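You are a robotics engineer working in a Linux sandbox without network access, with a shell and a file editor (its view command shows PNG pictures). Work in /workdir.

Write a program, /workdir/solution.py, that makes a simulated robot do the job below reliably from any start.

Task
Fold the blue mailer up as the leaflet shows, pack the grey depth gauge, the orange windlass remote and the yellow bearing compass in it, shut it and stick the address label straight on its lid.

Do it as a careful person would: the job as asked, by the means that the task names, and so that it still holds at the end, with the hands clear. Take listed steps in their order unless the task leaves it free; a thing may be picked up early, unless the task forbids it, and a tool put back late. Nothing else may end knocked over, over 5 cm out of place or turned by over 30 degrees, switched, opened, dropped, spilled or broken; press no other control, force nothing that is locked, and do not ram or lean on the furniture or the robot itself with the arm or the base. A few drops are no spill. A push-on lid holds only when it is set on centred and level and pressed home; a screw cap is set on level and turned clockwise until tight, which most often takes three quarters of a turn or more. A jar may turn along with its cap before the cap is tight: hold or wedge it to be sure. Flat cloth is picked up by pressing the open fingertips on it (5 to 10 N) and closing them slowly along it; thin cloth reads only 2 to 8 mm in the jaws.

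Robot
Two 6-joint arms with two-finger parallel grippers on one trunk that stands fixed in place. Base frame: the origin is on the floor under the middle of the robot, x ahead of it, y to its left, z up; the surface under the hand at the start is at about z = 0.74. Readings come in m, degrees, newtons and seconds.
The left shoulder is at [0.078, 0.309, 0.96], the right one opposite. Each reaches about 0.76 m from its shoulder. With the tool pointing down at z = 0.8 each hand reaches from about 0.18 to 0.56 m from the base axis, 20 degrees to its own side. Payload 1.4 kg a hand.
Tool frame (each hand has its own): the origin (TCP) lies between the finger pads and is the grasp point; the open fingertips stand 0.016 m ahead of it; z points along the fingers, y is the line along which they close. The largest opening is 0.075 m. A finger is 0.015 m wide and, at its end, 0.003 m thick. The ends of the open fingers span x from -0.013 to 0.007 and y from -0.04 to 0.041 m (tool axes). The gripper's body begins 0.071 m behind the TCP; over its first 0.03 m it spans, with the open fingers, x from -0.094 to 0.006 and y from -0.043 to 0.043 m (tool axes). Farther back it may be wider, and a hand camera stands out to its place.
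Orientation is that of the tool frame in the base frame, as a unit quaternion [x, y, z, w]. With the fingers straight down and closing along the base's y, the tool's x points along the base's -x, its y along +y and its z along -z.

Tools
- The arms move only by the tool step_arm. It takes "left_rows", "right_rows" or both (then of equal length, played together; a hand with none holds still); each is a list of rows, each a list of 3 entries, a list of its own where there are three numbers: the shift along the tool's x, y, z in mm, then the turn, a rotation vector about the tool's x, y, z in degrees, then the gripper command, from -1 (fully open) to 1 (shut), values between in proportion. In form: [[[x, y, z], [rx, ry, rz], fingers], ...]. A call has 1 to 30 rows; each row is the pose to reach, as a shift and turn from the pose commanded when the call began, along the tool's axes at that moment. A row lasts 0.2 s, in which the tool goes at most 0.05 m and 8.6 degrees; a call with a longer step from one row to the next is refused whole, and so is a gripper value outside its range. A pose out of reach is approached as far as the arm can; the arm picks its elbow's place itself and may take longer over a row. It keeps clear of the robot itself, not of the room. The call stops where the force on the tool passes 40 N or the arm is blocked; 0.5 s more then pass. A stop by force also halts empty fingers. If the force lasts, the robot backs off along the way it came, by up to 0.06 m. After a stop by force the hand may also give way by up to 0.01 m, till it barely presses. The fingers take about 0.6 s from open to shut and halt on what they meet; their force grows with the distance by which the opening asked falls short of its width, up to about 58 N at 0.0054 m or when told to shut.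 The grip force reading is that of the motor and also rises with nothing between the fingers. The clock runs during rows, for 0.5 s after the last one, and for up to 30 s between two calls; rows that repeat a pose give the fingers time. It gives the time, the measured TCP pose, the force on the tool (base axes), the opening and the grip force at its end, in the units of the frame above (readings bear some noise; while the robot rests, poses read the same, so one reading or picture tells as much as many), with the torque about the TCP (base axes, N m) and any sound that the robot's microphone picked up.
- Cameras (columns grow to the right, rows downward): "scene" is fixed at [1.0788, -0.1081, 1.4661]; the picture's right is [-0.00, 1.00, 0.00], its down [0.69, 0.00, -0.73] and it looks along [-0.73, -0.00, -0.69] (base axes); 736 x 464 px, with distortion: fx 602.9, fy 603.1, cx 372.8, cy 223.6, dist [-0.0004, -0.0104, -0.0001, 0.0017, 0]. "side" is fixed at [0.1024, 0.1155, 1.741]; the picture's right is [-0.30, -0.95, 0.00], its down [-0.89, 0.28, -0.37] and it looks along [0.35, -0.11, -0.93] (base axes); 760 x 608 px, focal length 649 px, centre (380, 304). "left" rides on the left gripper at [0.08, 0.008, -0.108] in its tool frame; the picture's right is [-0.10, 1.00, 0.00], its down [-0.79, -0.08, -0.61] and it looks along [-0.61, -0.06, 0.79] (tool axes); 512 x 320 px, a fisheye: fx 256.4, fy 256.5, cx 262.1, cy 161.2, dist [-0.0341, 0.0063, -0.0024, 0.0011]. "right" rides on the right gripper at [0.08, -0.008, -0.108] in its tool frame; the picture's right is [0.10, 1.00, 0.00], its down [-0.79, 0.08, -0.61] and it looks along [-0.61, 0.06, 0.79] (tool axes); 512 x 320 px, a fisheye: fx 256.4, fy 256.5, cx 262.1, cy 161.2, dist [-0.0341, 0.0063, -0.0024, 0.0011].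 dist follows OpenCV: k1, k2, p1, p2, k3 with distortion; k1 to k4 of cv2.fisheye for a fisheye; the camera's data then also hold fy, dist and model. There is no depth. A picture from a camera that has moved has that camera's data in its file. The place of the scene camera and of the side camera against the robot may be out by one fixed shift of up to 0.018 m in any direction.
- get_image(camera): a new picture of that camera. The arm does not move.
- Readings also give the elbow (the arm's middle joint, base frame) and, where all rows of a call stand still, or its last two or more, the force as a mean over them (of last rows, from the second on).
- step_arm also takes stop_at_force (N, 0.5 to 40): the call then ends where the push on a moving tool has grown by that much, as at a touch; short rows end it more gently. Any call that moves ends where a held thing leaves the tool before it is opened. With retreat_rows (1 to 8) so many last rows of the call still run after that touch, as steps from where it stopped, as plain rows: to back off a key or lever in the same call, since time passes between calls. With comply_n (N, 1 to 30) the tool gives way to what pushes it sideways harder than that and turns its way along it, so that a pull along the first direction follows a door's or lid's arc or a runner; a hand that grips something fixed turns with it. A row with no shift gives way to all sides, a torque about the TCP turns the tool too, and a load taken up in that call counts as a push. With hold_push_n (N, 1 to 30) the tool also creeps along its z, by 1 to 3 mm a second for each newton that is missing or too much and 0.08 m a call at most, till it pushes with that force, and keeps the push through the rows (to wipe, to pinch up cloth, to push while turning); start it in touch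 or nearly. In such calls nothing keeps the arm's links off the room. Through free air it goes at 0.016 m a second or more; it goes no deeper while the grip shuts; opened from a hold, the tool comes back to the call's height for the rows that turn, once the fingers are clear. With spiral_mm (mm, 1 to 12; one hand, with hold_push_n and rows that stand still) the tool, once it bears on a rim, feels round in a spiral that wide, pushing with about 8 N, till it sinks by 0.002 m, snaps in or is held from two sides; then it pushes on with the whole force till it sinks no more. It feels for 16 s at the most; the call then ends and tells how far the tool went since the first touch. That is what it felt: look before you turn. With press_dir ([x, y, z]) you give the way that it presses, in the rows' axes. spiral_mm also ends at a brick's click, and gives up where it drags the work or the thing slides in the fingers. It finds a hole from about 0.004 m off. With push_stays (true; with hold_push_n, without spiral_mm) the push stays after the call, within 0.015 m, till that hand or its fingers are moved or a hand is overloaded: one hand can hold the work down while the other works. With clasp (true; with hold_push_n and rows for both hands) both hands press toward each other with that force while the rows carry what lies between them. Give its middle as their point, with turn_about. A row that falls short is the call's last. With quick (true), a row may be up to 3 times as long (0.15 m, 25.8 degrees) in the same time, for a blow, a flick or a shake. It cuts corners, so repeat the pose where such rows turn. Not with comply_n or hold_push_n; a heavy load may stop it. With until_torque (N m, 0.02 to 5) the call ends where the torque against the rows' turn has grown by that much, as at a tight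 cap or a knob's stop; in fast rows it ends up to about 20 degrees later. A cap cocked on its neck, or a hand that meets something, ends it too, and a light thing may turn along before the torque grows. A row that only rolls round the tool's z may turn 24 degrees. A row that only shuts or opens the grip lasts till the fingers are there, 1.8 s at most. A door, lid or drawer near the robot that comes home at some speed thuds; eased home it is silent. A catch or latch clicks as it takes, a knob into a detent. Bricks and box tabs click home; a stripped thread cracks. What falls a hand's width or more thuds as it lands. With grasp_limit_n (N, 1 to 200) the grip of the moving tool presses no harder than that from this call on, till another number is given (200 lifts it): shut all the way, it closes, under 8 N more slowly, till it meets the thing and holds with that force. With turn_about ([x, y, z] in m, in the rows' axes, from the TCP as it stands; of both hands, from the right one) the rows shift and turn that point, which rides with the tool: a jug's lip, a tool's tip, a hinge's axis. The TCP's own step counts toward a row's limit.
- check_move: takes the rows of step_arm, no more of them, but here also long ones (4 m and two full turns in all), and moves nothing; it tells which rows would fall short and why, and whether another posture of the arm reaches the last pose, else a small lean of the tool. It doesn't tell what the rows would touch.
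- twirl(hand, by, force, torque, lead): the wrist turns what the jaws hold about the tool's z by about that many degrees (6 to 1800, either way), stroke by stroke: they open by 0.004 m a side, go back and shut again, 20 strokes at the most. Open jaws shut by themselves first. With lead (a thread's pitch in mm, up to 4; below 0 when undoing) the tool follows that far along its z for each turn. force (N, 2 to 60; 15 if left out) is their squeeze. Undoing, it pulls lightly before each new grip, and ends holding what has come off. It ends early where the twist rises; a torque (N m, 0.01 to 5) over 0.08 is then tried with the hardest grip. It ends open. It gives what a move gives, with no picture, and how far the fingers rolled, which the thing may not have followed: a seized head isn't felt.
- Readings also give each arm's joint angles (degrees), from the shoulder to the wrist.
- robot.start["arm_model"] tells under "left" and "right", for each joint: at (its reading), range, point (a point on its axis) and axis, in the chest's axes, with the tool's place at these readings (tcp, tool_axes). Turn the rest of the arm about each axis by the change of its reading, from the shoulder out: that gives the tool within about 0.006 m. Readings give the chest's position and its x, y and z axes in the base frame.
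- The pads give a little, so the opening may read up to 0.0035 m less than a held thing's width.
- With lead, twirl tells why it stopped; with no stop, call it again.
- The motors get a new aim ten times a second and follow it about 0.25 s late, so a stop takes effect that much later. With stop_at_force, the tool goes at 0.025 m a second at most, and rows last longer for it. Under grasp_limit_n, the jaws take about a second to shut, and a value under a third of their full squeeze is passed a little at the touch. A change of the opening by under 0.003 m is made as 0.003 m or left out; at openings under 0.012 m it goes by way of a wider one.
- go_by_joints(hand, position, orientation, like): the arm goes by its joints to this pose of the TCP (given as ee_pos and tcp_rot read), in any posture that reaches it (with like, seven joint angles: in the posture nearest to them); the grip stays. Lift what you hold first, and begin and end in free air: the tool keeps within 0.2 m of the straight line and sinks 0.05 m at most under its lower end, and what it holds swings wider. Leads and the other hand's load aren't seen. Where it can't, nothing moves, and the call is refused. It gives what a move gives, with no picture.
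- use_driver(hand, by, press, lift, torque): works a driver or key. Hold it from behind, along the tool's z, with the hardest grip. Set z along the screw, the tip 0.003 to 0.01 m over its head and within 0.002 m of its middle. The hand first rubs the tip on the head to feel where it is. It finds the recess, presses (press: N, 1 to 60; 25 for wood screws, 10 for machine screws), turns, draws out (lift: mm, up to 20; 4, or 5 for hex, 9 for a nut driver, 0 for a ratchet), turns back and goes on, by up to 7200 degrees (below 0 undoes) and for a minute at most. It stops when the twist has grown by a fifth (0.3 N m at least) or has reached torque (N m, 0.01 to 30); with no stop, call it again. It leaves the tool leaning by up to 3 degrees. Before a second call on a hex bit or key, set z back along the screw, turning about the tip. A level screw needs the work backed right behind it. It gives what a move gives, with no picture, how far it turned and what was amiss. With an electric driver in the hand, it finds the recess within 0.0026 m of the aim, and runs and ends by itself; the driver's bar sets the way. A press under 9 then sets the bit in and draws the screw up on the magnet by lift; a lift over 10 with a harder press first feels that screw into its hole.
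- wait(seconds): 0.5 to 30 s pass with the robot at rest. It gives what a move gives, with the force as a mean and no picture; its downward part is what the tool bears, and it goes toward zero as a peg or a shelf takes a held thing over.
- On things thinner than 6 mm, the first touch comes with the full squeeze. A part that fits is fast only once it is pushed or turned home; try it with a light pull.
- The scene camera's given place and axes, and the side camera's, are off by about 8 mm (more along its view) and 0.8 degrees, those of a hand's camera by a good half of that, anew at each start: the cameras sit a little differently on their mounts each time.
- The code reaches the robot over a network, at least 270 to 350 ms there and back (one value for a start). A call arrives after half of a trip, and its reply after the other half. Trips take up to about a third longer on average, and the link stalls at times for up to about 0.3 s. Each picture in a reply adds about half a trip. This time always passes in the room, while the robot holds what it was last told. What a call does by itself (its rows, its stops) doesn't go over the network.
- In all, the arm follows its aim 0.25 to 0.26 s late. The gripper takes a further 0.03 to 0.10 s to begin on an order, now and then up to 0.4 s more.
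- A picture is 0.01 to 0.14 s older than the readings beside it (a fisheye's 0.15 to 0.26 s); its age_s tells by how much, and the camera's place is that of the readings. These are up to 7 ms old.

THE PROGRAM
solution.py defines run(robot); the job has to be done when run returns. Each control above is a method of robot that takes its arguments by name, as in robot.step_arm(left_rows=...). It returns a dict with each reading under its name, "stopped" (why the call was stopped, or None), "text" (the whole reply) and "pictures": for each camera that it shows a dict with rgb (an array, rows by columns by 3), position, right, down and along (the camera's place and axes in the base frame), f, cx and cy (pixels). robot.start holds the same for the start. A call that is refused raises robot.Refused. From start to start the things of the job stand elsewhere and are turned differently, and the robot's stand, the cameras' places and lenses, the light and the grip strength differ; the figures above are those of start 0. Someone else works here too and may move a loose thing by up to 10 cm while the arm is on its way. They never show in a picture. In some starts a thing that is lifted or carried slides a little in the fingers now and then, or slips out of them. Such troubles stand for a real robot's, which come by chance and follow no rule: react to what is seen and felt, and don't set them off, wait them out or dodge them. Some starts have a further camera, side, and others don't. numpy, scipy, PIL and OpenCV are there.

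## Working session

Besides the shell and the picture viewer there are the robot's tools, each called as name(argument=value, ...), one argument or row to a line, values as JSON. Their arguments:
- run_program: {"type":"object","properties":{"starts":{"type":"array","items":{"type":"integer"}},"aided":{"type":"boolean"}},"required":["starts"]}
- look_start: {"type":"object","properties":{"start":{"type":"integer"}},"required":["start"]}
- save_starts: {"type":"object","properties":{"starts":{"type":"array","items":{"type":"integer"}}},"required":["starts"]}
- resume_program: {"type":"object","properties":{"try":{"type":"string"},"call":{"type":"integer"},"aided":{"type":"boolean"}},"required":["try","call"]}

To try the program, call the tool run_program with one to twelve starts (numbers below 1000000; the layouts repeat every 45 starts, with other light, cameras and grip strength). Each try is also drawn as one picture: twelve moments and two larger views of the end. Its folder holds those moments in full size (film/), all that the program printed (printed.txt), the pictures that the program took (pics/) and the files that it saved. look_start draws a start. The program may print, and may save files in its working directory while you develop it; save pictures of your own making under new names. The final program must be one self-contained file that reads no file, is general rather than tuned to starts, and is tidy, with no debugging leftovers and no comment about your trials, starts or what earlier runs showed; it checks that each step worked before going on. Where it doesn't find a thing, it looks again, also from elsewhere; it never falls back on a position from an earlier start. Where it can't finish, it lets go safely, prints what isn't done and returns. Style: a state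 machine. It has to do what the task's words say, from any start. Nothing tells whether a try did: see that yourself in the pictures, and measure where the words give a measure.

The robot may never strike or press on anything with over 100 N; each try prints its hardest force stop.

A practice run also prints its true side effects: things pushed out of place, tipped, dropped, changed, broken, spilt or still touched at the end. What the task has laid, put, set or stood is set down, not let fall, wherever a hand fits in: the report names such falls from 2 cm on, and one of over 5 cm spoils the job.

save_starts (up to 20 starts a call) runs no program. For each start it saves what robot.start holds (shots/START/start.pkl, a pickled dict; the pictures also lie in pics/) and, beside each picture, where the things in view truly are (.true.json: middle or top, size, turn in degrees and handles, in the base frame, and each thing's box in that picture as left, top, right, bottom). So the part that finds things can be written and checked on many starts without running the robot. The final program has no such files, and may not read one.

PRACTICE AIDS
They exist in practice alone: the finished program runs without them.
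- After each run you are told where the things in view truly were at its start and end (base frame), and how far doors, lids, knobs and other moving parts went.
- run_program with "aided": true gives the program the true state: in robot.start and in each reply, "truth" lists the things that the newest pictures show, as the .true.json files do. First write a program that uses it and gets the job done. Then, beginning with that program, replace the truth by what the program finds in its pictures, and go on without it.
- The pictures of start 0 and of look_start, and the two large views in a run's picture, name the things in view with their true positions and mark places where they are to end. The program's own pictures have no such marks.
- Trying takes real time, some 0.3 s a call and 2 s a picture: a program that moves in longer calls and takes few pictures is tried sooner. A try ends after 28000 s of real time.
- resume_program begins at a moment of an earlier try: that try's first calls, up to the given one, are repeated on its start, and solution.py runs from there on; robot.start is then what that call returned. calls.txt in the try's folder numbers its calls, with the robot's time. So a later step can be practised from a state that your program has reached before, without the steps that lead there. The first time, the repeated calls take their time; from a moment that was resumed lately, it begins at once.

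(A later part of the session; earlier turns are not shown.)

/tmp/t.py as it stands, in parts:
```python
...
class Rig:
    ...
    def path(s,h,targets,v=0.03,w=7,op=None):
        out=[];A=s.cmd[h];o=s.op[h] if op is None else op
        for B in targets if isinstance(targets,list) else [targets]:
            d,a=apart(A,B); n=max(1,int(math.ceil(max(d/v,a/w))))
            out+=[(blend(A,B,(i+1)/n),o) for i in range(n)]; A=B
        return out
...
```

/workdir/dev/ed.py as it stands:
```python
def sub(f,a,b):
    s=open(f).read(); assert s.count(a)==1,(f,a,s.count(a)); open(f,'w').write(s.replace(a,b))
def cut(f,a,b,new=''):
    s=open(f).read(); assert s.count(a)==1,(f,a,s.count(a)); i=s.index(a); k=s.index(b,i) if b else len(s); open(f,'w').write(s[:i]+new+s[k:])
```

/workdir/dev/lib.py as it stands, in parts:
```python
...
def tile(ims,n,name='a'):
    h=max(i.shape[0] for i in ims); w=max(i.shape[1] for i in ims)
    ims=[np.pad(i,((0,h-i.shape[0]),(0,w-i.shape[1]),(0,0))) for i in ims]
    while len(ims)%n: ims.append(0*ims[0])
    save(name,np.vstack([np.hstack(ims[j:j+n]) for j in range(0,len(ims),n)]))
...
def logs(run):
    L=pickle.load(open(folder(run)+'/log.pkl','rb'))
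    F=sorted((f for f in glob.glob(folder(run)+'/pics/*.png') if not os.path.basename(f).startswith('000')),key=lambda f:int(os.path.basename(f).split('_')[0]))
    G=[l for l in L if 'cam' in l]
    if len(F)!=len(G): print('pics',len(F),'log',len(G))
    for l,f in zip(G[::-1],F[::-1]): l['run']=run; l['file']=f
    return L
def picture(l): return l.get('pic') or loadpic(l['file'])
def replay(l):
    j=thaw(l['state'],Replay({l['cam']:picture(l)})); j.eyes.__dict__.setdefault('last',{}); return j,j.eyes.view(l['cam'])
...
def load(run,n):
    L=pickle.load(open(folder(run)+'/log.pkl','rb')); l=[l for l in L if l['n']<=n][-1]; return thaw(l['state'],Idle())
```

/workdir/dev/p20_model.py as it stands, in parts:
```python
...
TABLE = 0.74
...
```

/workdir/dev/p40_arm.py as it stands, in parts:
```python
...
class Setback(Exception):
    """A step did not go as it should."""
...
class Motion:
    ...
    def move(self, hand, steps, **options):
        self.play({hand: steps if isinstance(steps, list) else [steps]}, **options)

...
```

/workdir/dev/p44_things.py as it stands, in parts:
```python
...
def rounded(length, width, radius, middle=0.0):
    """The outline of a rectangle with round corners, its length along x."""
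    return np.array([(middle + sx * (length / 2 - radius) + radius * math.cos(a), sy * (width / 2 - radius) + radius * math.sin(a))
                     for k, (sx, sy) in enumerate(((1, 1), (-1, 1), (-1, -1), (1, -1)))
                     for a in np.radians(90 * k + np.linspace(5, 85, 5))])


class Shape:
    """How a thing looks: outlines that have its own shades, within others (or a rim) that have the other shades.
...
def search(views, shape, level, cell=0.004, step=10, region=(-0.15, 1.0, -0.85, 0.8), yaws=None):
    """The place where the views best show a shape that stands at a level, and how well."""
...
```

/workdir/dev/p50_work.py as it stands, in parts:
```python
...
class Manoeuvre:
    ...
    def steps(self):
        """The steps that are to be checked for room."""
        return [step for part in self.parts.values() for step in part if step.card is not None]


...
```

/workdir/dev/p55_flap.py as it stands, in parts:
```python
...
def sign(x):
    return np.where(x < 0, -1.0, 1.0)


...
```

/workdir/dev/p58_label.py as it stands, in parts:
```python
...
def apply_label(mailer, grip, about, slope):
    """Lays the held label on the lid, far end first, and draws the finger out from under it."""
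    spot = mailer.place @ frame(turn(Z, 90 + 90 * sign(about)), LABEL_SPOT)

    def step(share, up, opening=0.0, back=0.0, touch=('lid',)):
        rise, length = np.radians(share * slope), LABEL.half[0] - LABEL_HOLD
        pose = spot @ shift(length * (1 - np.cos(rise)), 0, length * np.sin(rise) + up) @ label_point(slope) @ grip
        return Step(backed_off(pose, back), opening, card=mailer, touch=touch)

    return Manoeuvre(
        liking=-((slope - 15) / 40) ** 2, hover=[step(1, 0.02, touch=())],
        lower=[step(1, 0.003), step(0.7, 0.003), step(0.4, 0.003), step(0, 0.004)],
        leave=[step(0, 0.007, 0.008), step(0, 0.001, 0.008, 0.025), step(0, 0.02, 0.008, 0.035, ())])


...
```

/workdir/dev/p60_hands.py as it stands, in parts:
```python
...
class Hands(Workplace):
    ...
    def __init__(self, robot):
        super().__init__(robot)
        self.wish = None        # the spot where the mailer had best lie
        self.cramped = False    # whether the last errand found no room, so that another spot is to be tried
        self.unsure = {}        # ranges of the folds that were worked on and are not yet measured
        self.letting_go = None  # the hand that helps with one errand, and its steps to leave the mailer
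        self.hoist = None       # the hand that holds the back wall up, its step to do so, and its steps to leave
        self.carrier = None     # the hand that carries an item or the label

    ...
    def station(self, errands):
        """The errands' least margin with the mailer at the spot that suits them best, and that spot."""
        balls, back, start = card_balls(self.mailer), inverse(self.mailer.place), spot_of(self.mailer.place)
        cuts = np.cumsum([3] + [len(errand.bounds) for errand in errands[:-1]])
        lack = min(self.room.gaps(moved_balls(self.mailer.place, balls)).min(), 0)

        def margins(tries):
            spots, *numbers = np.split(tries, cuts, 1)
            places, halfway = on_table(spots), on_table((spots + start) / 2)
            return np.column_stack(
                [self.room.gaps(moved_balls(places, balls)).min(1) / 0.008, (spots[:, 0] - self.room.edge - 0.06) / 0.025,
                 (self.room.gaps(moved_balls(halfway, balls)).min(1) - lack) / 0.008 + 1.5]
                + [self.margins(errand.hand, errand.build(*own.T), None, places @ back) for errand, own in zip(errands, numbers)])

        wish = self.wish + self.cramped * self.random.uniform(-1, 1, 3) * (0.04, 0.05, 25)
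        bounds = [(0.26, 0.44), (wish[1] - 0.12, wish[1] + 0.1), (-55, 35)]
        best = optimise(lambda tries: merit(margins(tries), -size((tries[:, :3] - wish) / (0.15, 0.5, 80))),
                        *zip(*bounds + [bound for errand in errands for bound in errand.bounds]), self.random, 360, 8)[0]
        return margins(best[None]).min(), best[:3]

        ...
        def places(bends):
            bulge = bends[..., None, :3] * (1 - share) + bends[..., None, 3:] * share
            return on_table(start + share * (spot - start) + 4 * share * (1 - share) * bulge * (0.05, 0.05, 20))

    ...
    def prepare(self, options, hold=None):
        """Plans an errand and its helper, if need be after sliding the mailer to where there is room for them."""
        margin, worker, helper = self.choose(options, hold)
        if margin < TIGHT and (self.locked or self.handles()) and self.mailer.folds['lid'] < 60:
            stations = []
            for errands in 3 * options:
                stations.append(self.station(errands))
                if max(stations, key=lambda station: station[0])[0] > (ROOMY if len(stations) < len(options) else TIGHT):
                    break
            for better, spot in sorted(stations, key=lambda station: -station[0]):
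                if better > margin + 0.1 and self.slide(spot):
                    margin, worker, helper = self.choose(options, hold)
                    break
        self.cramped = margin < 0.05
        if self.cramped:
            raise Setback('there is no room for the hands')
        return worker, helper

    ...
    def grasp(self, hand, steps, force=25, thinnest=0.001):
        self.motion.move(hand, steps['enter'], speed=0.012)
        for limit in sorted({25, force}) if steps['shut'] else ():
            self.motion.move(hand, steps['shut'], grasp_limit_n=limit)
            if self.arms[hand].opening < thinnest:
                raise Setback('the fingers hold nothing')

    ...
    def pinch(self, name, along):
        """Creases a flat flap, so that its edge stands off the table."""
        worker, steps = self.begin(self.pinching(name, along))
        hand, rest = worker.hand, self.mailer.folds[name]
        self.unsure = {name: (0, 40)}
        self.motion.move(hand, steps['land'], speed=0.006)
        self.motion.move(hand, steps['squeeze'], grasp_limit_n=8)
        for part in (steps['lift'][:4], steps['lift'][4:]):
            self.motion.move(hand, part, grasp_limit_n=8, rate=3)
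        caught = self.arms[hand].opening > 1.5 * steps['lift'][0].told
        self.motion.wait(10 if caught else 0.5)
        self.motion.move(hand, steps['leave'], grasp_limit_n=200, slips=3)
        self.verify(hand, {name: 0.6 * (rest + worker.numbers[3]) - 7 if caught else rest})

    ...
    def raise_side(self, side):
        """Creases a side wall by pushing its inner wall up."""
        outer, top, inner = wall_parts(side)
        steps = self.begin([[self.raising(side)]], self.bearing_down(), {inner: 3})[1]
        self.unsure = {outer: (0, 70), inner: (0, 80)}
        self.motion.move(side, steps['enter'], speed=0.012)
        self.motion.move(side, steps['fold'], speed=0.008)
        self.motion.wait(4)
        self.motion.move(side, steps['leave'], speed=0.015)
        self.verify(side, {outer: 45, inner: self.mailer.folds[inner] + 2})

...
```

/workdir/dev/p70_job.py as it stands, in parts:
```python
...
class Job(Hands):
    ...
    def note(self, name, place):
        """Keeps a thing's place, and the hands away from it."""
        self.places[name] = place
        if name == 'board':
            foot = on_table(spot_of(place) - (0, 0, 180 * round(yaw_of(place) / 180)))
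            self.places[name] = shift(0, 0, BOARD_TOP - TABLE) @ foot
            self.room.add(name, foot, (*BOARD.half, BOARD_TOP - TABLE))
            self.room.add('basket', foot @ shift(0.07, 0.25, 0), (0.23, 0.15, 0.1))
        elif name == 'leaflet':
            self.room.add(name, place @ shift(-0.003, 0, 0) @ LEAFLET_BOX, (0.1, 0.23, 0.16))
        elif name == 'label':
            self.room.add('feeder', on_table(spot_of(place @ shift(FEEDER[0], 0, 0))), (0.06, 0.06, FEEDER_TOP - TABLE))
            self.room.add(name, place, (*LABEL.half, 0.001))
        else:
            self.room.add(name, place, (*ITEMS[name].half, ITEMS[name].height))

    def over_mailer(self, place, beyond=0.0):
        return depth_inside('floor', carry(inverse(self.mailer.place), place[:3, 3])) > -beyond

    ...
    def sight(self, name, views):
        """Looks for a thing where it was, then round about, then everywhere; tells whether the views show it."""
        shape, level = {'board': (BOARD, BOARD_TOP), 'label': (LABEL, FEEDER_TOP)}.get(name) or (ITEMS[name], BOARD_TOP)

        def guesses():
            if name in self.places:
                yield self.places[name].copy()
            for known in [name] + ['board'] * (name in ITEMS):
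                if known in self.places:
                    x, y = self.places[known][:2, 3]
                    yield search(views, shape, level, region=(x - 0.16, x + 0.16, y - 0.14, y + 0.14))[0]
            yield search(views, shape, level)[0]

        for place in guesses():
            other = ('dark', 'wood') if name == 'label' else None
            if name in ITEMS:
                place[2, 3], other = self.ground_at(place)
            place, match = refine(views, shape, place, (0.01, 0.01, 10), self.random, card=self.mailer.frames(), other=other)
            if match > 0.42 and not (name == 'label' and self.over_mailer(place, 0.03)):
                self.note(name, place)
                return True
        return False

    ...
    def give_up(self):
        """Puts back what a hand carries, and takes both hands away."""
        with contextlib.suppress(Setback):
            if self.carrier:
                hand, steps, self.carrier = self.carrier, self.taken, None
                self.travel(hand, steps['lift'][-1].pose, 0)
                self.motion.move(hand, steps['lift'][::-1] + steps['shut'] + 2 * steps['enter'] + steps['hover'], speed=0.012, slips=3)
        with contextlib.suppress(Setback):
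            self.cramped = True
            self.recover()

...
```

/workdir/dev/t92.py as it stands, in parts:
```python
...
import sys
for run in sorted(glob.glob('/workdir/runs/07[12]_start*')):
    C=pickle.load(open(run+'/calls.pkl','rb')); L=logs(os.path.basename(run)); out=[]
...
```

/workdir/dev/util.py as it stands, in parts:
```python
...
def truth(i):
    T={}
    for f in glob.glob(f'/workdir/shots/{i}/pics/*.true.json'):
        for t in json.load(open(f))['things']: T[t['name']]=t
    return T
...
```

run_program(
  starts=[33,13],
  aided=true,
)

```text
start 33: the program ran to its end; ended at 257 s after 188 calls; force stops 0; side effects: none; picture: runs/074_start33/film.png
truly, at the start (base frame, m): blue mailer middle [0.392, -0.214, 0.741], turned -71.0 degrees; grey depth gauge middle [0.671, 0.128, 0.758], turned -92.0 degrees; blue mailer inside top [0.396, -0.212, 0.743], turned -71.0 degrees; orange windlass remote middle [0.581, 0.126, 0.758], turned -85.0 degrees; yellow bearing compass middle [0.496, 0.124, 0.758], turned -89.0 degrees; address label middle [0.59, -0.473, 0.815], turned -87.0 degrees; blue mailer front wall middle [0.303, -0.245, 0.741], turned to 0.0 degrees (shut 90.0, open 0.0); blue mailer right front ear middle [0.346, -0.365, 0.741], turned to -0.0 degrees (shut 90.0, open 0.0); blue mailer left front ear middle [0.262, -0.124, 0.741], turned to -0.0 degrees (shut 90.0, open 0.0); blue mailer right outer wall middle [0.438, -0.343, 0.741], turned to 0.0 degrees (shut 90.0, open 0.0); blue mailer left outer wall middle [0.347, -0.084, 0.741], turned to 0.0 degrees (shut 90.0, open 0.0); blue mailer back wall middle [0.482, -0.182, 0.741], turned to -0.0 degrees (shut 90.0, open 0.0); blue mailer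 right wall top middle [0.45, -0.378, 0.741], turned to 0.0 degrees (shut 90.0, open 0.0); blue mailer left wall top middle [0.335, -0.05, 0.741], turned to 0.0 degrees (shut 90.0, open 0.0); blue mailer right back ear middle [0.523, -0.303, 0.741], turned to 0.0 degrees (shut 90.0, open 0.0); blue mailer right inner wall middle [0.462, -0.412, 0.741], turned to 0.0 degrees (shut 90.0, open 0.0)
truly, at the end (base frame, m): blue mailer middle [0.392, -0.214, 0.741], turned -71.0 degrees; grey depth gauge middle [0.585, 0.128, 0.758], turned -88.0 degrees; blue mailer inside top [0.396, -0.212, 0.743], turned -71.0 degrees; orange windlass remote middle [0.54, 0.095, 0.758], turned -88.0 degrees; yellow bearing compass middle [0.493, 0.158, 0.758], turned -87.0 degrees; address label middle [0.59, -0.473, 0.815], turned -87.0 degrees; instrument board middle [0.585, 0.127, 0.744], turned -89.0 degrees; blue mailer left lid wing middle [0.532, -0.041, 0.741], turned to 0.0 degrees (shut 90.0, open 0.0); blue mailer right front ear middle [0.346, -0.365, 0.741], turned to -0.0 degrees (shut 90.0, open 0.0); white washing basket middle [0.68, 0.35, 0.77], turned -1.0 degrees; teal crew t-shirt middle [0.673, 0.358, 0.774], its own corners (two of the hem, then the upper outer ends) [[0.637, 0.247, 0.751], [0.73, 0.353, 0.746], [0.715, 0.366, 0.758], [0.598, 0.32, 0.745]], the middle of its top edge [0.702, 0.421, 0.749], 19% lying open; blue mailer front wall middle [0.303, -0.245, 0.741], turned to 0.0 degrees (shut 90.0, open 0.0); blue mailer tuck flap middle [0.655, -0.122, 0.741], turned to -0.0 degrees (shut 90.0, open 0.0); blue mailer right outer wall middle [0.438, -0.343, 0.741], turned to 0.0 degrees (shut 90.0, open 0.0); blue mailer left back ear middle [0.439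, -0.062, 0.741], turned to 0.0 degrees (shut 90.0, open 0.0); blue mailer right wall top middle [0.45, -0.378, 0.741], turned to 0.0 degrees (shut 90.0, open 0.0)
truly, parts that move: blue mailer front wall turns from 90 (shut) to 0 (open) degrees: 0 at the start, 0 to 0 on the way, 0 at the end; blue mailer right front ear turns from 90 (shut) to 0 (open) degrees: -0 at the start, -0 to -0 on the way, -0 at the end; blue mailer left front ear turns from 90 (shut) to 0 (open) degrees: -0 at the start, -0 to -0 on the way, -0 at the end; blue mailer right outer wall turns from 90 (shut) to 0 (open) degrees: 0 at the start, 0 to 0 on the way, 0 at the end; blue mailer left outer wall turns from 90 (shut) to 0 (open) degrees: 0 at the start, 0 to 0 on the way, 0 at the end; blue mailer back wall turns from 90 (shut) to 0 (open) degrees: -0 at the start, -0 to -0 on the way, -0 at the end; blue mailer right wall top turns from 90 (shut) to 0 (open) degrees: 0 at the start, 0 to 0 on the way, 0 at the end; blue mailer left wall top turns from 90 (shut) to 0 (open) degrees: 0 at the start, 0 to 0 on the way, 0 at the end
0.494, 0.158, 0.758] yaw -86 tilt 0
grey depth gauge 0.03 90 0.1 [ -0.933  -6.152   8.    -45.473]
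hover 109 tip [726.1 130.6  38. ] lag [ 3.4 -0.2  2.8] F [-4.3  2.1  0.9] [0.671, 0.129, 0.758] yaw -92 tilt 0
enter 111 tip [718.5 130.8  10.1] lag [ 0.6 -0.2  1.8] F [ 5.2 -0.4  0.6] [0.671, 0.129, 0.758] yaw -92 tilt 0
pull 113 tip [709.9 131.4   8.6] lag [0.5 0.1 0.3] F [ 5.3 -1.1  3.1] [0.663, 0.13, 0.758] yaw -91 tilt 0
pull 115 tip [703.1 132.1   8.6] lag [2.2 0.4 0.3] F [ 3.5 -0.4  3. ] [0.657, 0.13, 0.758] yaw -90 tilt 0
pull 117 tip [696.1 133.1   9.1] lag [3.7 1.  0.7] F [ 2.7 -0.1  3.5] [0.651, 0.131, 0.758] yaw -90 tilt 0
pull 119 tip [688.  134.    9.9] lag [4.  1.5 1.6] F [4.  0.2 4.2] [0.643, 0.131, 0.758] yaw -90 tilt 0
left 121 tip [693.4 133.4  42.8] lag [ 1.4  1.2 -0.5] F [ 0.4 -0.2 -0.1] [0.643, 0.131, 0.758] yaw -90 tilt 0
orange windlass remote 0.06 180 -3.3 [  0.675  -3.153  -8.    -31.058]
hover 139 tip [580.5 223.8  34.1] lag [0.6 1.  0.1] F [ 1.6  0.1 -0.4] [0.58, 0.159, 0.758] yaw -86 tilt 0
enter 141 tip [581.2 218.6  21.7] lag [ 0.8  0.7 14.7] F [-0.3  2.   8.6] [0.58, 0.159, 0.758] yaw -86 tilt 0
pull 145 tip [589.1 200.5  18.3] lag [ 7.5 -1.4 11.3] F [-4.6  4.9 12.9] [0.585, 0.144, 0.758] yaw -89 tilt 0
pull 149 tip [590.1 194.6  17.6] lag [ 7.2  8.7 10.6] F [-4.1 10.2 17.9] [0.587, 0.14, 0.758] yaw -89 tilt 0
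pull 153 tip [596.5 158.3  18.1] lag [ 12.4 -11.7  11.1] F [ 0.6  3.8 10. ] [0.591, 0.1, 0.758] yaw -93 tilt 0
pull 157 tip [595.5 155.   17.2] lag [10.3  0.9 10.2] F [ 0.1  6.1 13.3] [0.591, 0.098, 0.758] yaw -92 tilt 0
left 159 tip [584.3 163.9  40.1] lag [-0.4  1.9 -1.9] F [ 0.   0.3 -0.5] [0.591, 0.098, 0.758] yaw -92 tilt 0
grey depth gauge 0.07 90 1.2 [ -0.586  -5.73    6.486 -43.338]
hover 170 tip [700.  135.3  37.6] lag [1.7 1.  3.1] F [-1.7 -0.5 -0.9] [0.643, 0.13, 0.758] yaw -90 tilt 0
enter 172 tip [693.9 133.5   9. ] lag [ 0.4 -0.6  1.3] F [ 4.1 -0.7  0. ] [0.643, 0.13, 0.758] yaw -90 tilt 0
pull 174 tip [677.1 134.4   9.3] lag [2.2 0.5 1.6] F [2.4 0.7 4. ] [0.633, 0.13, 0.758] yaw -88 tilt 0
pull 178 tip [659.6 134.5  11.2] lag [3.2 0.8 3.5] F [1.9 0.5 2.3] [0.618, 0.13, 0.758] yaw -87 tilt 0
pull 182 tip [639.7 132.9  12.6] lag [ 1.8 -0.5  4.9] F [4.2 0.5 4.6] [0.6, 0.129, 0.758] yaw -88 tilt 0
pull 186 tip [624.6 131.9  12.8] lag [ 5.2 -1.2  5.1] F [2.5 0.9 6.4] [0.586, 0.128, 0.758] yaw -88 tilt 0
left 188 tip [628.5 132.9  42.7] lag [ 1.1 -0.3 -0.1] F [-2.4  0.9  0.5] [0.585, 0.128, 0.758] yaw -88 tilt 0

start 13: the program ran to its end; ended at 253 s after 179 calls; force stops 0; side effects: none; picture: runs/074_start13/film.png
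truly, at the start (base frame, m): blue mailer middle [0.437, -0.214, 0.741], turned -68.0 degrees; grey depth gauge middle [0.661, 0.117, 0.758], turned -94.0 degrees; blue mailer inside top [0.44, -0.212, 0.743], turned -68.0 degrees; orange windlass remote middle [0.571, 0.118, 0.758], turned -87.0 degrees; yellow bearing compass middle [0.486, 0.12, 0.758], turned -91.0 degrees; address label middle [0.611, -0.441, 0.815], turned -124.0 degrees; blue mailer left front ear middle [0.302, -0.131, 0.741], turned to -0.0 degrees (shut 90.0, open 0.0); blue mailer front wall middle [0.349, -0.25, 0.741], turned to 0.0 degrees (shut 90.0, open 0.0); blue mailer left outer wall middle [0.385, -0.087, 0.741], turned to 0.0 degrees (shut 90.0, open 0.0); blue mailer left wall top middle [0.371, -0.053, 0.741], turned to 0.0 degrees (shut 90.0, open 0.0); blue mailer left inner wall middle [0.357, -0.019, 0.741], turned to 0.0 degrees (shut 90.0, open 0.0); blue mailer left back ear middle [0.475, -0.06, 0.741], turned to 0.0 degrees (shut 90.0, open 0.0); blue mailer right front ear middle [0.398, -0.367, 0.741], turned to -0.0 degrees (shut 90.0, open 0.0); blue mailer back wall middle [0.525, -0.178, 0.741], turned to -0.0 degrees (shut 90.0, open 0.0); blue mailer right outer wall middle [0.488, -0.341, 0.741], turned to 0.0 degrees (shut 90.0, open 0.0); blue mailer right wall top middle [0.502, -0.375, 0.741], turned to 0.0 degrees (shut 90.0, open 0.0)
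truly, at the end (base frame, m): blue mailer middle [0.437, -0.214, 0.741], turned -68.0 degrees; grey depth gauge middle [0.564, 0.121, 0.758], turned -91.0 degrees; blue mailer inside top [0.44, -0.212, 0.743], turned -68.0 degrees; orange windlass remote middle [0.516, 0.086, 0.758], turned -91.0 degrees; yellow bearing compass middle [0.481, 0.159, 0.758], turned -93.0 degrees; address label middle [0.611, -0.441, 0.815], turned -124.0 degrees; instrument board middle [0.575, 0.118, 0.744], turned -91.0 degrees; blue mailer left lid wing middle [0.568, -0.034, 0.741], turned to 0.0 degrees (shut 90.0, open 0.0); blue mailer left back ear middle [0.475, -0.06, 0.741], turned to 0.0 degrees (shut 90.0, open 0.0); white washing basket middle [0.68, 0.349, 0.77], turned 0.0 degrees; blue mailer right front ear middle [0.398, -0.367, 0.741], turned to -0.0 degrees (shut 90.0, open 0.0); teal crew t-shirt middle [0.672, 0.357, 0.774], its own corners (two of the hem, then the upper outer ends) [[0.638, 0.246, 0.751], [0.73, 0.352, 0.746], [0.715, 0.365, 0.758], [0.598, 0.318, 0.745]], the middle of its top edge [0.702, 0.419, 0.749], 19% lying open; blue mailer front wall middle [0.349, -0.25, 0.741], turned to 0.0 degrees (shut 90.0, open 0.0); blue mailer tuck flap middle [0.694, -0.109, 0.741], turned to -0.0 degrees (shut 90.0, open 0.0); blue mailer lid middle [0.611, -0.143, 0.741], turned to -0.0 degrees (shut 90.0, open 0.0); blue mailer left inner wall middle [0.357, -0.019, 0.741], turned to 0.0 degrees (shut 90.0, open 0.0)
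truly, parts that move: blue mailer left front ear turns from 90 (shut) to 0 (open) degrees: -0 at the start, -0 to -0 on the way, -0 at the end; blue mailer front wall turns from 90 (shut) to 0 (open) degrees: 0 at the start, 0 to 0 on the way, 0 at the end; blue mailer left outer wall turns from 90 (shut) to 0 (open) degrees: 0 at the start, 0 to 0 on the way, 0 at the end; blue mailer left wall top turns from 90 (shut) to 0 (open) degrees: 0 at the start, 0 to 0 on the way, 0 at the end; blue mailer left inner wall turns from 90 (shut) to 0 (open) degrees: 0 at the start, 0 to 0 on the way, 0 at the end; blue mailer left back ear turns from 90 (shut) to 0 (open) degrees: 0 at the start, 0 to 0 on the way, 0 at the end; blue mailer right front ear turns from 90 (shut) to 0 (open) degrees: -0 at the start, -0 to -0 on the way, -0 at the end; blue mailer back wall turns from 90 (shut) to 0 (open) degrees: -0 at the start, -0 to -0 on the way, -0 at the end
58] yaw -91 tilt 0
grey depth gauge 0.03 90 0.7 [ -0.168  -5.281   8.    -42.772]
hover 104 tip [713.  115.3  49.7] lag [ 4.7 -2.7 14.8] F [-4.1  0.8  1.4] [0.661, 0.117, 0.758] yaw -94 tilt 0
enter 106 tip [700.7 116.7   7.2] lag [-2.8 -1.4 -0.9] F [-0.2 -0.1  2.3] [0.658, 0.117, 0.758] yaw -92 tilt 0
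pull 108 tip [692.5 117.4   7. ] lag [-2.5 -1.1 -1. ] F [ 3.9 -0.2  3.7] [0.652, 0.118, 0.758] yaw -91 tilt 0
pull 110 tip [683.3 118.8   6.3] lag [-3.2 -0.1 -1.8] F [-2.5  1.   2.8] [0.644, 0.118, 0.758] yaw -91 tilt 0
pull 112 tip [678.3 119.4   7.9] lag [ 0.3  0.1 -0.2] F [ 4.  -0.6  2. ] [0.639, 0.119, 0.758] yaw -91 tilt 0
pull 114 tip [669.5 120.    8. ] lag [ 0.   0.3 -0. ] F [ 2.2 -1.   2.7] [0.631, 0.12, 0.758] yaw -91 tilt 0
left 116 tip [678.6 119.3  45.5] lag [1.1 0.  2.4] F [-1.7 -0.5 -0.1] [0.631, 0.12, 0.758] yaw -91 tilt 0
orange windlass remote 0.06 180 -3.1 [  0.911  -1.62   -4.114 -31.281]
hover 132 tip [565.1 217.4  34.8] lag [-0.3  1.   2. ] F [-2.6  0.3  1. ] [0.57, 0.154, 0.758] yaw -90 tilt 0
enter 134 tip [569.  211.4  16.9] lag [ 3.3 -0.  11. ] F [1.6 1.9 6.4] [0.57, 0.154, 0.758] yaw -90 tilt 0
pull 138 tip [570.2 194.6  11.3] lag [ 4.3 -0.8  5.5] F [-1.1  2.1  7.1] [0.573, 0.14, 0.758] yaw -89 tilt 0
pull 142 tip [573.6 175.8  10.5] lag [ 7.5 -3.6  4.6] F [ 0.8  4.6 10.7] [0.576, 0.122, 0.758] yaw -89 tilt 0
pull 146 tip [572.1 169.5   9.4] lag [5.8 6.1 3.6] F [-1.9  6.9 11.4] [0.577, 0.118, 0.758] yaw -88 tilt 0
pull 150 tip [569.2 141.2   8.7] lag [ 2.6 -6.3  2.8] F [-2.5  5.2 11.2] [0.574, 0.088, 0.758] yaw -89 tilt 0
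left 152 tip [566.6 155.9  40.6] lag [ 0.1  0.4 -0.2] F [-0.2 -0.6  0.1] [0.574, 0.087, 0.758] yaw -89 tilt 0
grey depth gauge 0.07 90 1.2 [ -0.671  -7.96    8.    -39.079]
hover 165 tip [675.2 121.4  35. ] lag [1.3 1.  0.5] F [ 2.9 -1.1  0.8] [0.631, 0.119, 0.758] yaw -91 tilt 0
enter 167 tip [670.1 120.4   6.2] lag [ 1.   0.1 -1.6] F [ 3.3 -1.4  2.5] [0.629, 0.119, 0.758] yaw -91 tilt 0
pull 169 tip [653.3 122.2   6. ] lag [ 2.7  1.6 -1.7] F [3.7 0.2 4.1] [0.615, 0.121, 0.758] yaw -91 tilt 0
pull 172 tip [634.2 122.6   8.7] lag [2.1 1.8 1. ] F [ 4.8 -0.6  1.5] [0.597, 0.122, 0.758] yaw -91 tilt 0
pull 174 tip [617.2 121.5   9.8] lag [3.6 0.5 2.1] F [ 3.4 -0.1  3.5] [0.582, 0.121, 0.758] yaw -92 tilt 0
pull 177 tip [598.5 121.3  10. ] lag [3.4 0.1 2.3] F [1.9 0.3 2.2] [0.564, 0.121, 0.758] yaw -91 tilt 0
left 179 tip [604.3 123.7  40.5] lag [ 1.2  2.6 -2.2] F [ 1.  -0.4 -0.4] [0.564, 0.121, 0.758] yaw -91 tilt 0
```

```bash
cd /workdir/dev; export OMP_NUM_THREADS=1 OPENBLAS_NUM_THREADS=1; cat t81.py; python3 - <<'EOF'
from lib import *
L=logs('072_start13'); 
print([(l['n'],l['cam']) for l in L[:40]])
ims=[picture(l)['rgb'] for l in L if 36<l['n']<52]
tile([cv2.resize(i,(512,320)) for i in ims][-9:],3)
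for i in range(0,45,3):
    T=truth(i); b=T.get('white washing basket'); print(i,b and (b['centre'],b.get('size')),T.get('instrument board',{}).get('centre'),T.get('teal crew t-shirt',{}).get('size'))
EOF
```

```text
from lib import *
import sys
def near_edge(views,show=None):
    xs,ys=np.arange(0.04,0.4,0.002),np.arange(-0.6,0.5,0.01)
    steps=[]
    for v in views:
        grid=vector(xs[:,None],ys,TABLE)
        m=v.from_above(v.evidence(['wood'],GREYS+('teal',)),TABLE,xs,ys)*~v.hidden(grid.reshape(-1,3)).reshape(grid.shape[:2])
        if show is not None: show.append(np.repeat(np.uint8(127+127*m[::-1,::-1,None]),3,2).repeat(2,1))
        steps.append((np.maximum(m[6:],0)*np.maximum(-m[:-6],0)).sum(1))
    s=np.convolve(np.sum(steps,0),np.ones(5),'same')/5
    k=s.argmax(); other=s[abs(np.arange(len(s))-k)>8].max()
    return xs[k+3],s[k],other
ims=[]
for run in sorted(glob.glob('/workdir/runs/07[01]_start*')):
    r=os.path.basename(run); L=logs(r); cp=pickle.load(open(run+'/cp.pkl','rb'))
    a=[n for n,(s,_) in cp.items() if s=='find the things'][-1]; b=[n for n,(s,_) in cp.items() if s=='crease the flaps'][0]
    V=[replay(l)[1] for l in L if a<l['n']<=b][:6]
    bk=[t['centre'] for l in L for t in l['truth'] or [] if 'basket' in t['name']]
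    sh=[]
    print(r,''.join(v.camera[0] for v in V),'true %.3f'%(bk[0][0]-0.41 if bk else 0),np.round(near_edge(V,sh),3),np.round(near_edge([v for v in V if v.camera=='scene']),3),np.round(near_edge([v for v in V if v.camera in SIDE]),3))
    ims.append(sh[0])
tile(ims,6)
[(1, 'scene'), (2, 'side'), (3, 'scene'), (5, 'left'), (6, 'right'), (8, 'left'), (9, 'right'), (11, 'left'), (12, 'right'), (14, 'left'), (15, 'right'), (17, 'left'), (18, 'right'), (20, 'left'), (21, 'right'), (23, 'left'), (24, 'right'), (26, 'left'), (27, 'right'), (30, 'scene'), (31, 'side'), (32, 'scene'), (33, 'side'), (36, 'left'), (39, 'right'), (41, 'left'), (43, 'right'), (49, 'right'), (50, 'scene'), (60, 'scene'), (62, 'right'), (63, 'scene'), (66, 'right'), (70, 'right'), (71, 'scene'), (81, 'scene'), (83, 'right'), (84, 'scene'), (89, 'right'), (90, 'scene')]
0 None None None
3 None None None
6 None None None
9 None None None
12 None None None
15 None None None
18 None None None
21 None [0.427, 0.274, 0.744] None
24 ([0.53, 0.348, 0.77], [0.29, 0.216, 0.06]) None None
27 None None None
30 None None None
33 None None None
36 None None None
39 None None None
42 None [0.445, 0.289, 0.744] None
```

View /workdir/v/a.png

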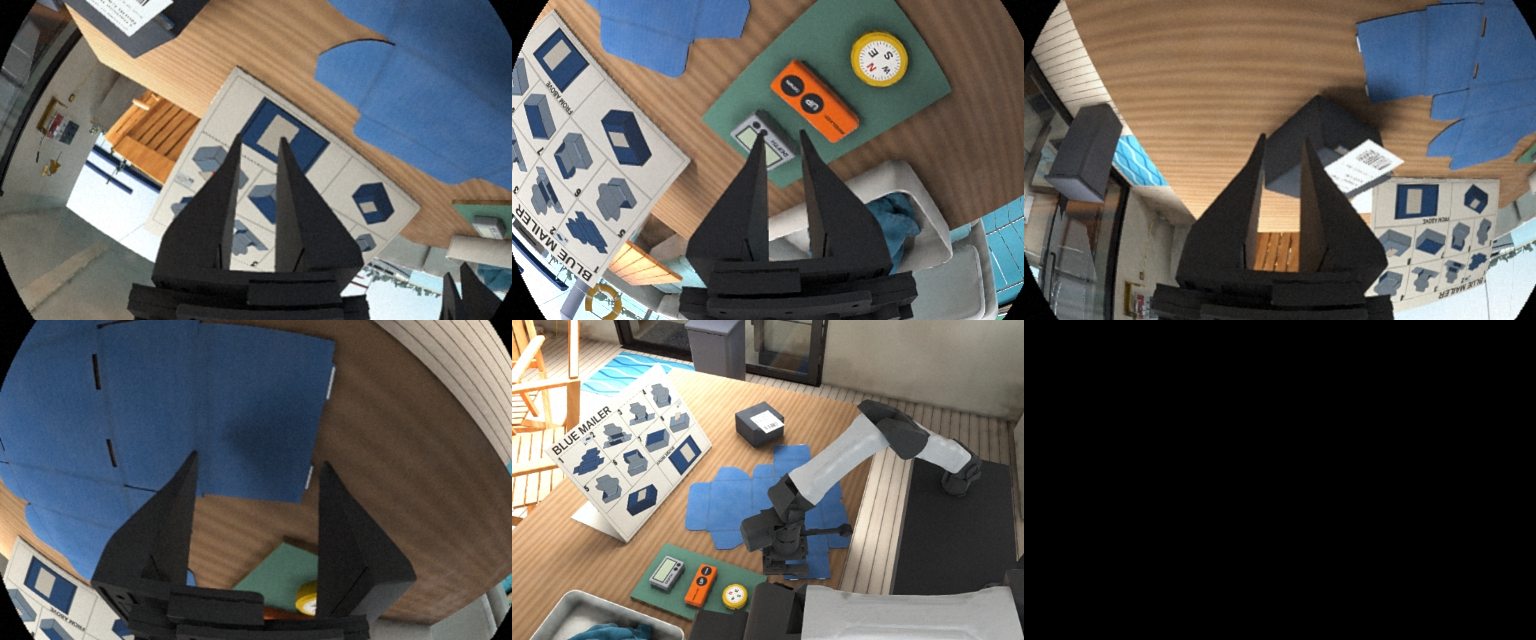

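```bash
cd /workdir/dev; export OMP_NUM_THREADS=1 OPENBLAS_NUM_THREADS=1; sed -n 60,99p p25_view.py; cat > t94.py <<'EOF'
from lib import *
import sys
BASKET = Shape([rounded(0.29, 0.216, 0.03)], 0, ['white','grey','teal'], ['wood','green'])
for run in sorted(glob.glob('/workdir/runs/07[12]_start*')):
    r=os.path.basename(run); L=logs(r); cp=pickle.load(open(run+'/cp.pkl','rb'))
    a=[n for n,(s,_) in cp.items() if s=='find the things'][-1]; b=[n for n,(s,_) in cp.items() if s=='crease the flaps'][0]
    V=[replay(l)[1] for l in L if a<l['n']<=b][:6]
    bk=[t['centre'] for l in L for t in l['truth'] or [] if 'basket' in t['name']]
    B=cp[b][1]['places']['board'][:2,3]
    out=[]
    for lev in(.03,.055):
        p,s=search(V,BASKET,TABLE+lev,yaws=(0,1),region=(B[0]-.1,B[0]+.25,B[1]+.15,B[1]+.4)); out+=[(1000*(p[:2,3]-bk[0][:2])).round(),round(s,2)]
    print(r,''.join(v.camera[0] for v in V),(np.array(bk[0][:2])-B).round(3),*out)
EOF
python3 t94.py
```

```text
    def sample(self, image, pixels):
        pixels = pixels.astype(np.float32)
        return cv2.remap(image, pixels[..., 0], pixels[..., 1], cv2.INTER_LINEAR, borderMode=cv2.BORDER_REPLICATE)

    def hidden(self, points):
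        """Whether the robot's arms or base stand between the camera and these points."""
        rays = points - self.eye
        length = np.linalg.norm(rays, axis=1)
        rays = rays / length[:, None]
        balls = self.robot[:, :3] - self.eye
        along = rays @ balls.T
        miss = (balls ** 2).sum(1) - along ** 2
        blocked = ((miss < self.robot[:, 3] ** 2) & (along > 0) & (along < length[:, None])).any(1)
        ends = (np.array([BASE[0] - BASE[1], BASE[0] + BASE[1]]) - self.eye)[:, None] / (rays + 1e-12)
        enter, leave = ends.min(0).max(1), ends.max(0).min(1)
        return blocked | ((enter < leave) & (enter > 0) & (enter < length))

    def classify(self):
        """For each pixel the index of its shade; COLOURS holds the logarithms of red and of blue over green."""
        tint = np.log((self.smooth[..., ::2] + 8) / (self.smooth[..., 1:2] + 8))
        shades = np.argmin([size(tint - colour) for colour in COLOURS.values()], 0)
        grey, level = shades == SHADES.index('grey'), self.smooth.mean(2)
        shades[grey & (level < 125)], shades[grey & (level > 180)] = SHADES.index('dark'), SHADES.index('white')
        unseen, local = self.mask.copy(), (self.robot[:, :3] - self.eye) @ self.pose[:3, :3]
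        for centre, radius in zip(local, self.robot[:, 3]):
            if centre[2] > radius:
                cv2.circle(unseen, self.lens(centre).round().astype(int), int(self.focal[0] * radius / size(centre)), 1, -1)
        return np.where(unseen, SHADES.index('unseen'), shades)

    def evidence(self, own, other):
        """For each pixel: 1 where it has one of the own shades, -1 where it has one of the other ones, else 0."""
        if self.shades is None:
            self.shades = self.classify()
        return np.array([-1 if shade in other else shade in own for shade in SHADES], np.float32)[self.shades]

    def from_above(self, image, height, xs, ys):
        """The image as it lies on a level plane; 0 where the view does not show the plane."""
        grid = vector(xs[:, None], ys, height)
        pixels = self.project(grid)
        return self.sample(image, pixels) * (self.shows(pixels) & ((grid - self.eye) @ self.pose[:3, 2] > 0.02))
071_start11 sslrlr [-0.029  0.228] [-71. -78.] 0.0 [-71. -78.] 0.0
071_start12 sslrlr [0.088 0.219] [-28.  19.] 0.19 [-4. 11.] 0.05
071_start13 sslrlr [0.108 0.228] [-12.  22.] 0.32 [-8. 10.] 0.33
071_start2 sslrlr [0.083 0.209] [-183.  -59.] 0.0 [-183.  -59.] 0.0
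071_start20 sslrlr [0.082 0.226] [-182.  -76.] 0.0 [-166.   24.] 0.0
071_start23 sslrlr [0.074 0.222] [-14.  36.] 0.4 [ 6. 16.] 0.51
071_start31 sslrlr [-0.015  0.225] [55. 33.] 0.27 [35. 33.] 0.25
071_start33 sslrlr [0.092 0.219] [-32.  31.] 0.18 [-32.  39.] 0.24
071_start36 sslrlr [0.077 0.228] [-177.  -78.] 0.0 [-177.  -78.] 0.0
071_start4 sslrlr [0.073 0.212] [-1. 46.] 0.26 [-1. 10.] 0.29
071_start40 sslrlr [0.098 0.238] [-34. -32.] 0.14 [-2.  4.] 0.17
071_start6 sslrlr [0.104 0.229] [-204.  -79.] 0.0 [-204.  -79.] 0.0
072_start12 sslrlr [0.088 0.22 ] [-28.  10.] 0.2 [-28.   2.] 0.03
072_start13 sslrlr [0.108 0.228] [-8. 18.] 0.35 [-8. 10.] 0.33
072_start15 sslrlr [0.034 0.208] [66. 10.] 0.18 [6. 2.] 0.21
072_start16 sslrlr [0.077 0.217] [-9. 37.] 0.4 [3. 5.] 0.52
072_start18 sslrlr [0.087 0.211] [-23.  39.] 0.33 [-11.  15.] 0.43
072_start20 sslrlr [0.082 0.226] [-182.  -76.] 0.0 [-166.   24.] 0.0
072_start21 sslrlr [0.108 0.229] [-28.  29.] 0.23 [-8. 25.] 0.32
072_start22 sslrlr [0.105 0.23 ] [-13.  28.] 0.47 [-13.   4.] 0.46
072_start24 sslrlr [0.105 0.215] [-5. 43.] 0.43 [-5. 11.] 0.42
072_start25 sslrlr [0.087 0.239] [-23.  19.] 0.18 [1. 7.] 0.19
072_start27 sslrlr [0.087 0.239] [-7. 11.] 0.28 [-3. -1.] 0.5
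072_start33 sslrlr [0.093 0.219] [-33.  31.] 0.19 [-33.  39.] 0.24
```

```bash
cd /workdir/dev; python3 - <<'EOF'
from ed import *
J,H='p70_job.py','p60_hands.py'
sub(J,"(0.23, 0.15, 0.1))","(0.23, 0.15, 0.068))")
# gentler touch-downs
sub(H,"""        self.motion.move(hand, steps['enter'], speed=0.012)
        for limit""","""        self.motion.move(hand, steps['enter'], speed=0.006)
        for limit""")
sub(H,"steps['land'], speed=0.006","steps['land'], speed=0.004")
sub(H,"""        self.motion.move(hand, steps['enter'], speed=0.012)
        boost""","""        self.motion.move(hand, steps['enter'], speed=0.004)
        boost""")
sub(H,"self.motion.move(side, steps['enter'], speed=0.012)","self.motion.move(side, steps['enter'], speed=0.004)")
# room
sub(H,"self.cramped = False    # whether the last errand found no room, so that another spot is to be tried",
      "self.cramped = 0        # how often in a row no room was found; then other spots and closer shaves are tried")
sub(H,"self.wish + self.cramped * self.random","self.wish + bool(self.cramped) * self.random")
sub(H,"""        self.cramped = margin < 0.05
        if self.cramped:
            raise Setback('there is no room for the hands')
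""","""        self.cramped = 0 if margin > max(0.05 - 0.15 * self.cramped, -0.55) else self.cramped + 1
        if self.cramped:
            raise Setback('there is no room for the hands')
""")
sub(H,"                self.cramped = True\n","                self.cramped = 1\n")
sub(J,"            self.cramped = True\n","            self.cramped = 1\n")
# sighting
sub(J,"""            if match > 0.42 and not (name == 'label' and self.over_mailer(place, 0.03)):
""","""            if name == 'label' and self.over_mailer(place, 0.03):
                continue
            if match > (0.33 if name == self.item and self.over_mailer(place) and self.over_mailer(self.places[name]) else 0.42):
""")
sub('p58_label.py',"liking=-((slope - 15) / 40) ** 2, hover","liking=-((slope - 15) / 40) ** 2 - 0.15 * sign(about), hover")
EOF
grep -n "'enter'\]" p60_hands.py p70_job.py; grep -n "def sign" -A3 p*.py; cat t92.py; OMP_NUM_THREADS=1 python3 t92.py 072 2>&1 | cut -c1-200 | head -50
```

```text
p60_hands.py:215:        self.motion.move(hand, steps['enter'], speed=0.006)
p60_hands.py:321:        self.motion.move(hand, steps['enter'], speed=0.004)
p60_hands.py:357:        self.motion.move(hand, steps['enter'], speed=0.012)
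p60_hands.py:381:        self.motion.move(side, steps['enter'], speed=0.004)
p60_hands.py:391:        self.motion.move(side, steps['enter'] + steps['bend'][:3], speed=0.01, grasp_limit_n=200)
p60_hands.py:408:        self.motion.move(worker.hand, steps['enter'], speed=0.008)
p70_job.py:121:                self.motion.move(hand, steps['lift'][::-1] + steps['shut'] + 2 * steps['enter'] + steps['hover'], speed=0.012, slips=3)
p70_job.py:290:        self.motion.move('left', steps['enter'], speed=0.005)
p70_job.py:293:        self.note(name, steps['work'][-1].pose @ inverse(steps['enter'][-1].pose) @ self.places[name])
p70_job.py:396:        self.motion.move(hand, steps['enter'], speed=0.012, grasp_limit_n=200)
p70_job.py:447:        self.motion.move('right', steps['enter'], speed=0.01)
p55_flap.py:51:def sign(x):
p55_flap.py-52-    return np.where(x < 0, -1.0, 1.0)
p55_flap.py-53-
p55_flap.py-54-
from lib import *
import sys
for run in sorted(glob.glob('/workdir/runs/07[12]_start*')):
    C=pickle.load(open(run+'/calls.pkl','rb')); L=logs(os.path.basename(run)); out=[]
    for k,c in enumerate(C):
        if c['tool']=='step_arm' and c['stack'][1:3]==['move','lay_item']:
            h=[h for h in SIDE if c['rows'][h]][0]; a=c['arms'][h]
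            if a['load'].any():
                l=[l for l in L if l['n']>c['n']][0]; st=[l for l in L if l['n']<c['n']][-1]['state']; name=st['item']
                T=[t for l in L if c['n']<l['n']<c['n']+12 for t in l['truth'] or [] if t['name']==name]
                M=[t for l in L if l['n']<c['n']+12 for t in l['truth'] or [] if t['name']=='blue mailer'][-1]
                d=1000*(carry(a['pose'],(0,0,TIP))-carry(a['meant'],(0,0,TIP)))
                p=1000*carry(inverse(on_table((*M['centre'][:2],M['yaw']+90))),T[0]['centre']) if T else np.zeros(3)
                out.append('%s dz%.0f F%.0f (%.0f %.0f %.0f y%.0f)'%(name.split()[-1][0],d[2],a['force'][2],*p,(T[0]['yaw']-M['yaw'])%180-90 if T and 'compass' not in name else 0))
    print(os.path.basename(run)[1:3],os.path.basename(run)[9:],' | '.join(out))
71 11 c dz-1 F4 (2 -52 12 y0) | r dz-3 F1 (4 0 12 y1) | g dz0 F4 (8 53 12 y-1)
71 12 r dz-1 F3 (0 -2 12 y3) | c dz1 F3 (-6 -54 12 y0) | g dz14 F8 (15 52 12 y8)
71 13 c dz-2 F2 (2 -53 12 y0) | r dz4 F10 (10 -1 12 y0)
71 2 g dz-3 F0 (7 52 12 y0) | c dz-1 F2 (-5 -53 12 y0) | r dz-2 F0 (1 -1 12 y1)
71 20 r dz-3 F1 (2 0 12 y6) | c dz2 F1 (1 -51 12 y0) | g dz13 F7 (7 49 12 y3)
71 23 g dz-2 F3 (11 53 12 y5) | r dz-2 F2 (7 -1 12 y3) | c dz1 F3 (10 -58 12 y0)
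71 31 c dz1 F4 (0 -55 12 y0) | r dz3 F9 (9 -3 12 y1) | g dz1 F3 (7 49 12 y2)
71 33 
71 36 c dz-5 F1 (-1 -50 12 y0) | r dz-0 F1 (8 1 12 y-1) | g dz13 F6 (6 50 12 y0)
71 4 c dz1 F4 (3 -58 12 y0) | r dz0 F3 (5 0 12 y4) | g dz11 F6 (11 46 12 y0)
71 40 g dz1 F4 (8 51 12 y3) | c dz-4 F-0 (-1 -57 12 y0) | r dz2 F2 (10 -3 12 y0)
71 6 g dz1 F2 (10 51 12 y-4) | r dz-4 F2 (-5 0 12 y1) | c dz1 F2 (-2 -58 12 y0)
72 12 r dz-4 F3 (-6 -1 12 y1) | c dz-1 F2 (2 -55 12 y0) | g dz13 F9 (-1 45 12 y5)
72 13 c dz-2 F2 (9 -53 12 y0) | r dz1 F4 (4 1 12 y4)
72 15 r dz-3 F2 (1 4 12 y4) | c dz0 F3 (9 -53 12 y0) | g dz-3 F4 (-8 53 12 y2)
72 16 g dz-1 F3 (9 52 12 y-1) | r dz-2 F0 (-1 -1 12 y-4) | c dz6 F2 (-4 -54 12 y0)
72 18 g dz-4 F0 (2 50 12 y1) | c dz2 F5 (4 -55 12 y0) | r dz-2 F1 (4 -1 12 y0)
72 20 r dz-4 F2 (4 -1 12 y6) | c dz5 F1 (-7 -52 12 y0) | g dz13 F4 (12 49 21 y7)
72 21 g dz-2 F2 (6 48 12 y0) | r dz-0 F2 (3 -1 12 y3) | c dz2 F3 (1 -58 12 y0)
72 22 g dz2 F3 (11 50 12 y-1) | r dz-2 F2 (0 1 12 y1) | c dz3 F2 (-7 -54 12 y0)
72 24 g dz-3 F0 (8 54 12 y3) | c dz-5 F5 (4 -51 12 y0) | r dz-2 F4 (-0 -2 12 y-1)
72 25 c dz-3 F0 (2 -49 16 y0) | c dz-3 F1 (-3 -51 12 y0) | g dz-1 F2 (10 51 12 y8) | r dz11 F6 (-3 -1 12 y6)
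72 27 c dz-4 F1 (-4 -53 12 y0) | r dz-2 F2 (-2 -2 12 y1) | g dz1 F4 (14 52 12 y-5)
72 33 c dz-3 F4 (-6 -51 12 y0) | r dz-4 F3 (2 -3 12 y1) | g dz-2 F1 (2 51 12 y-5)
```

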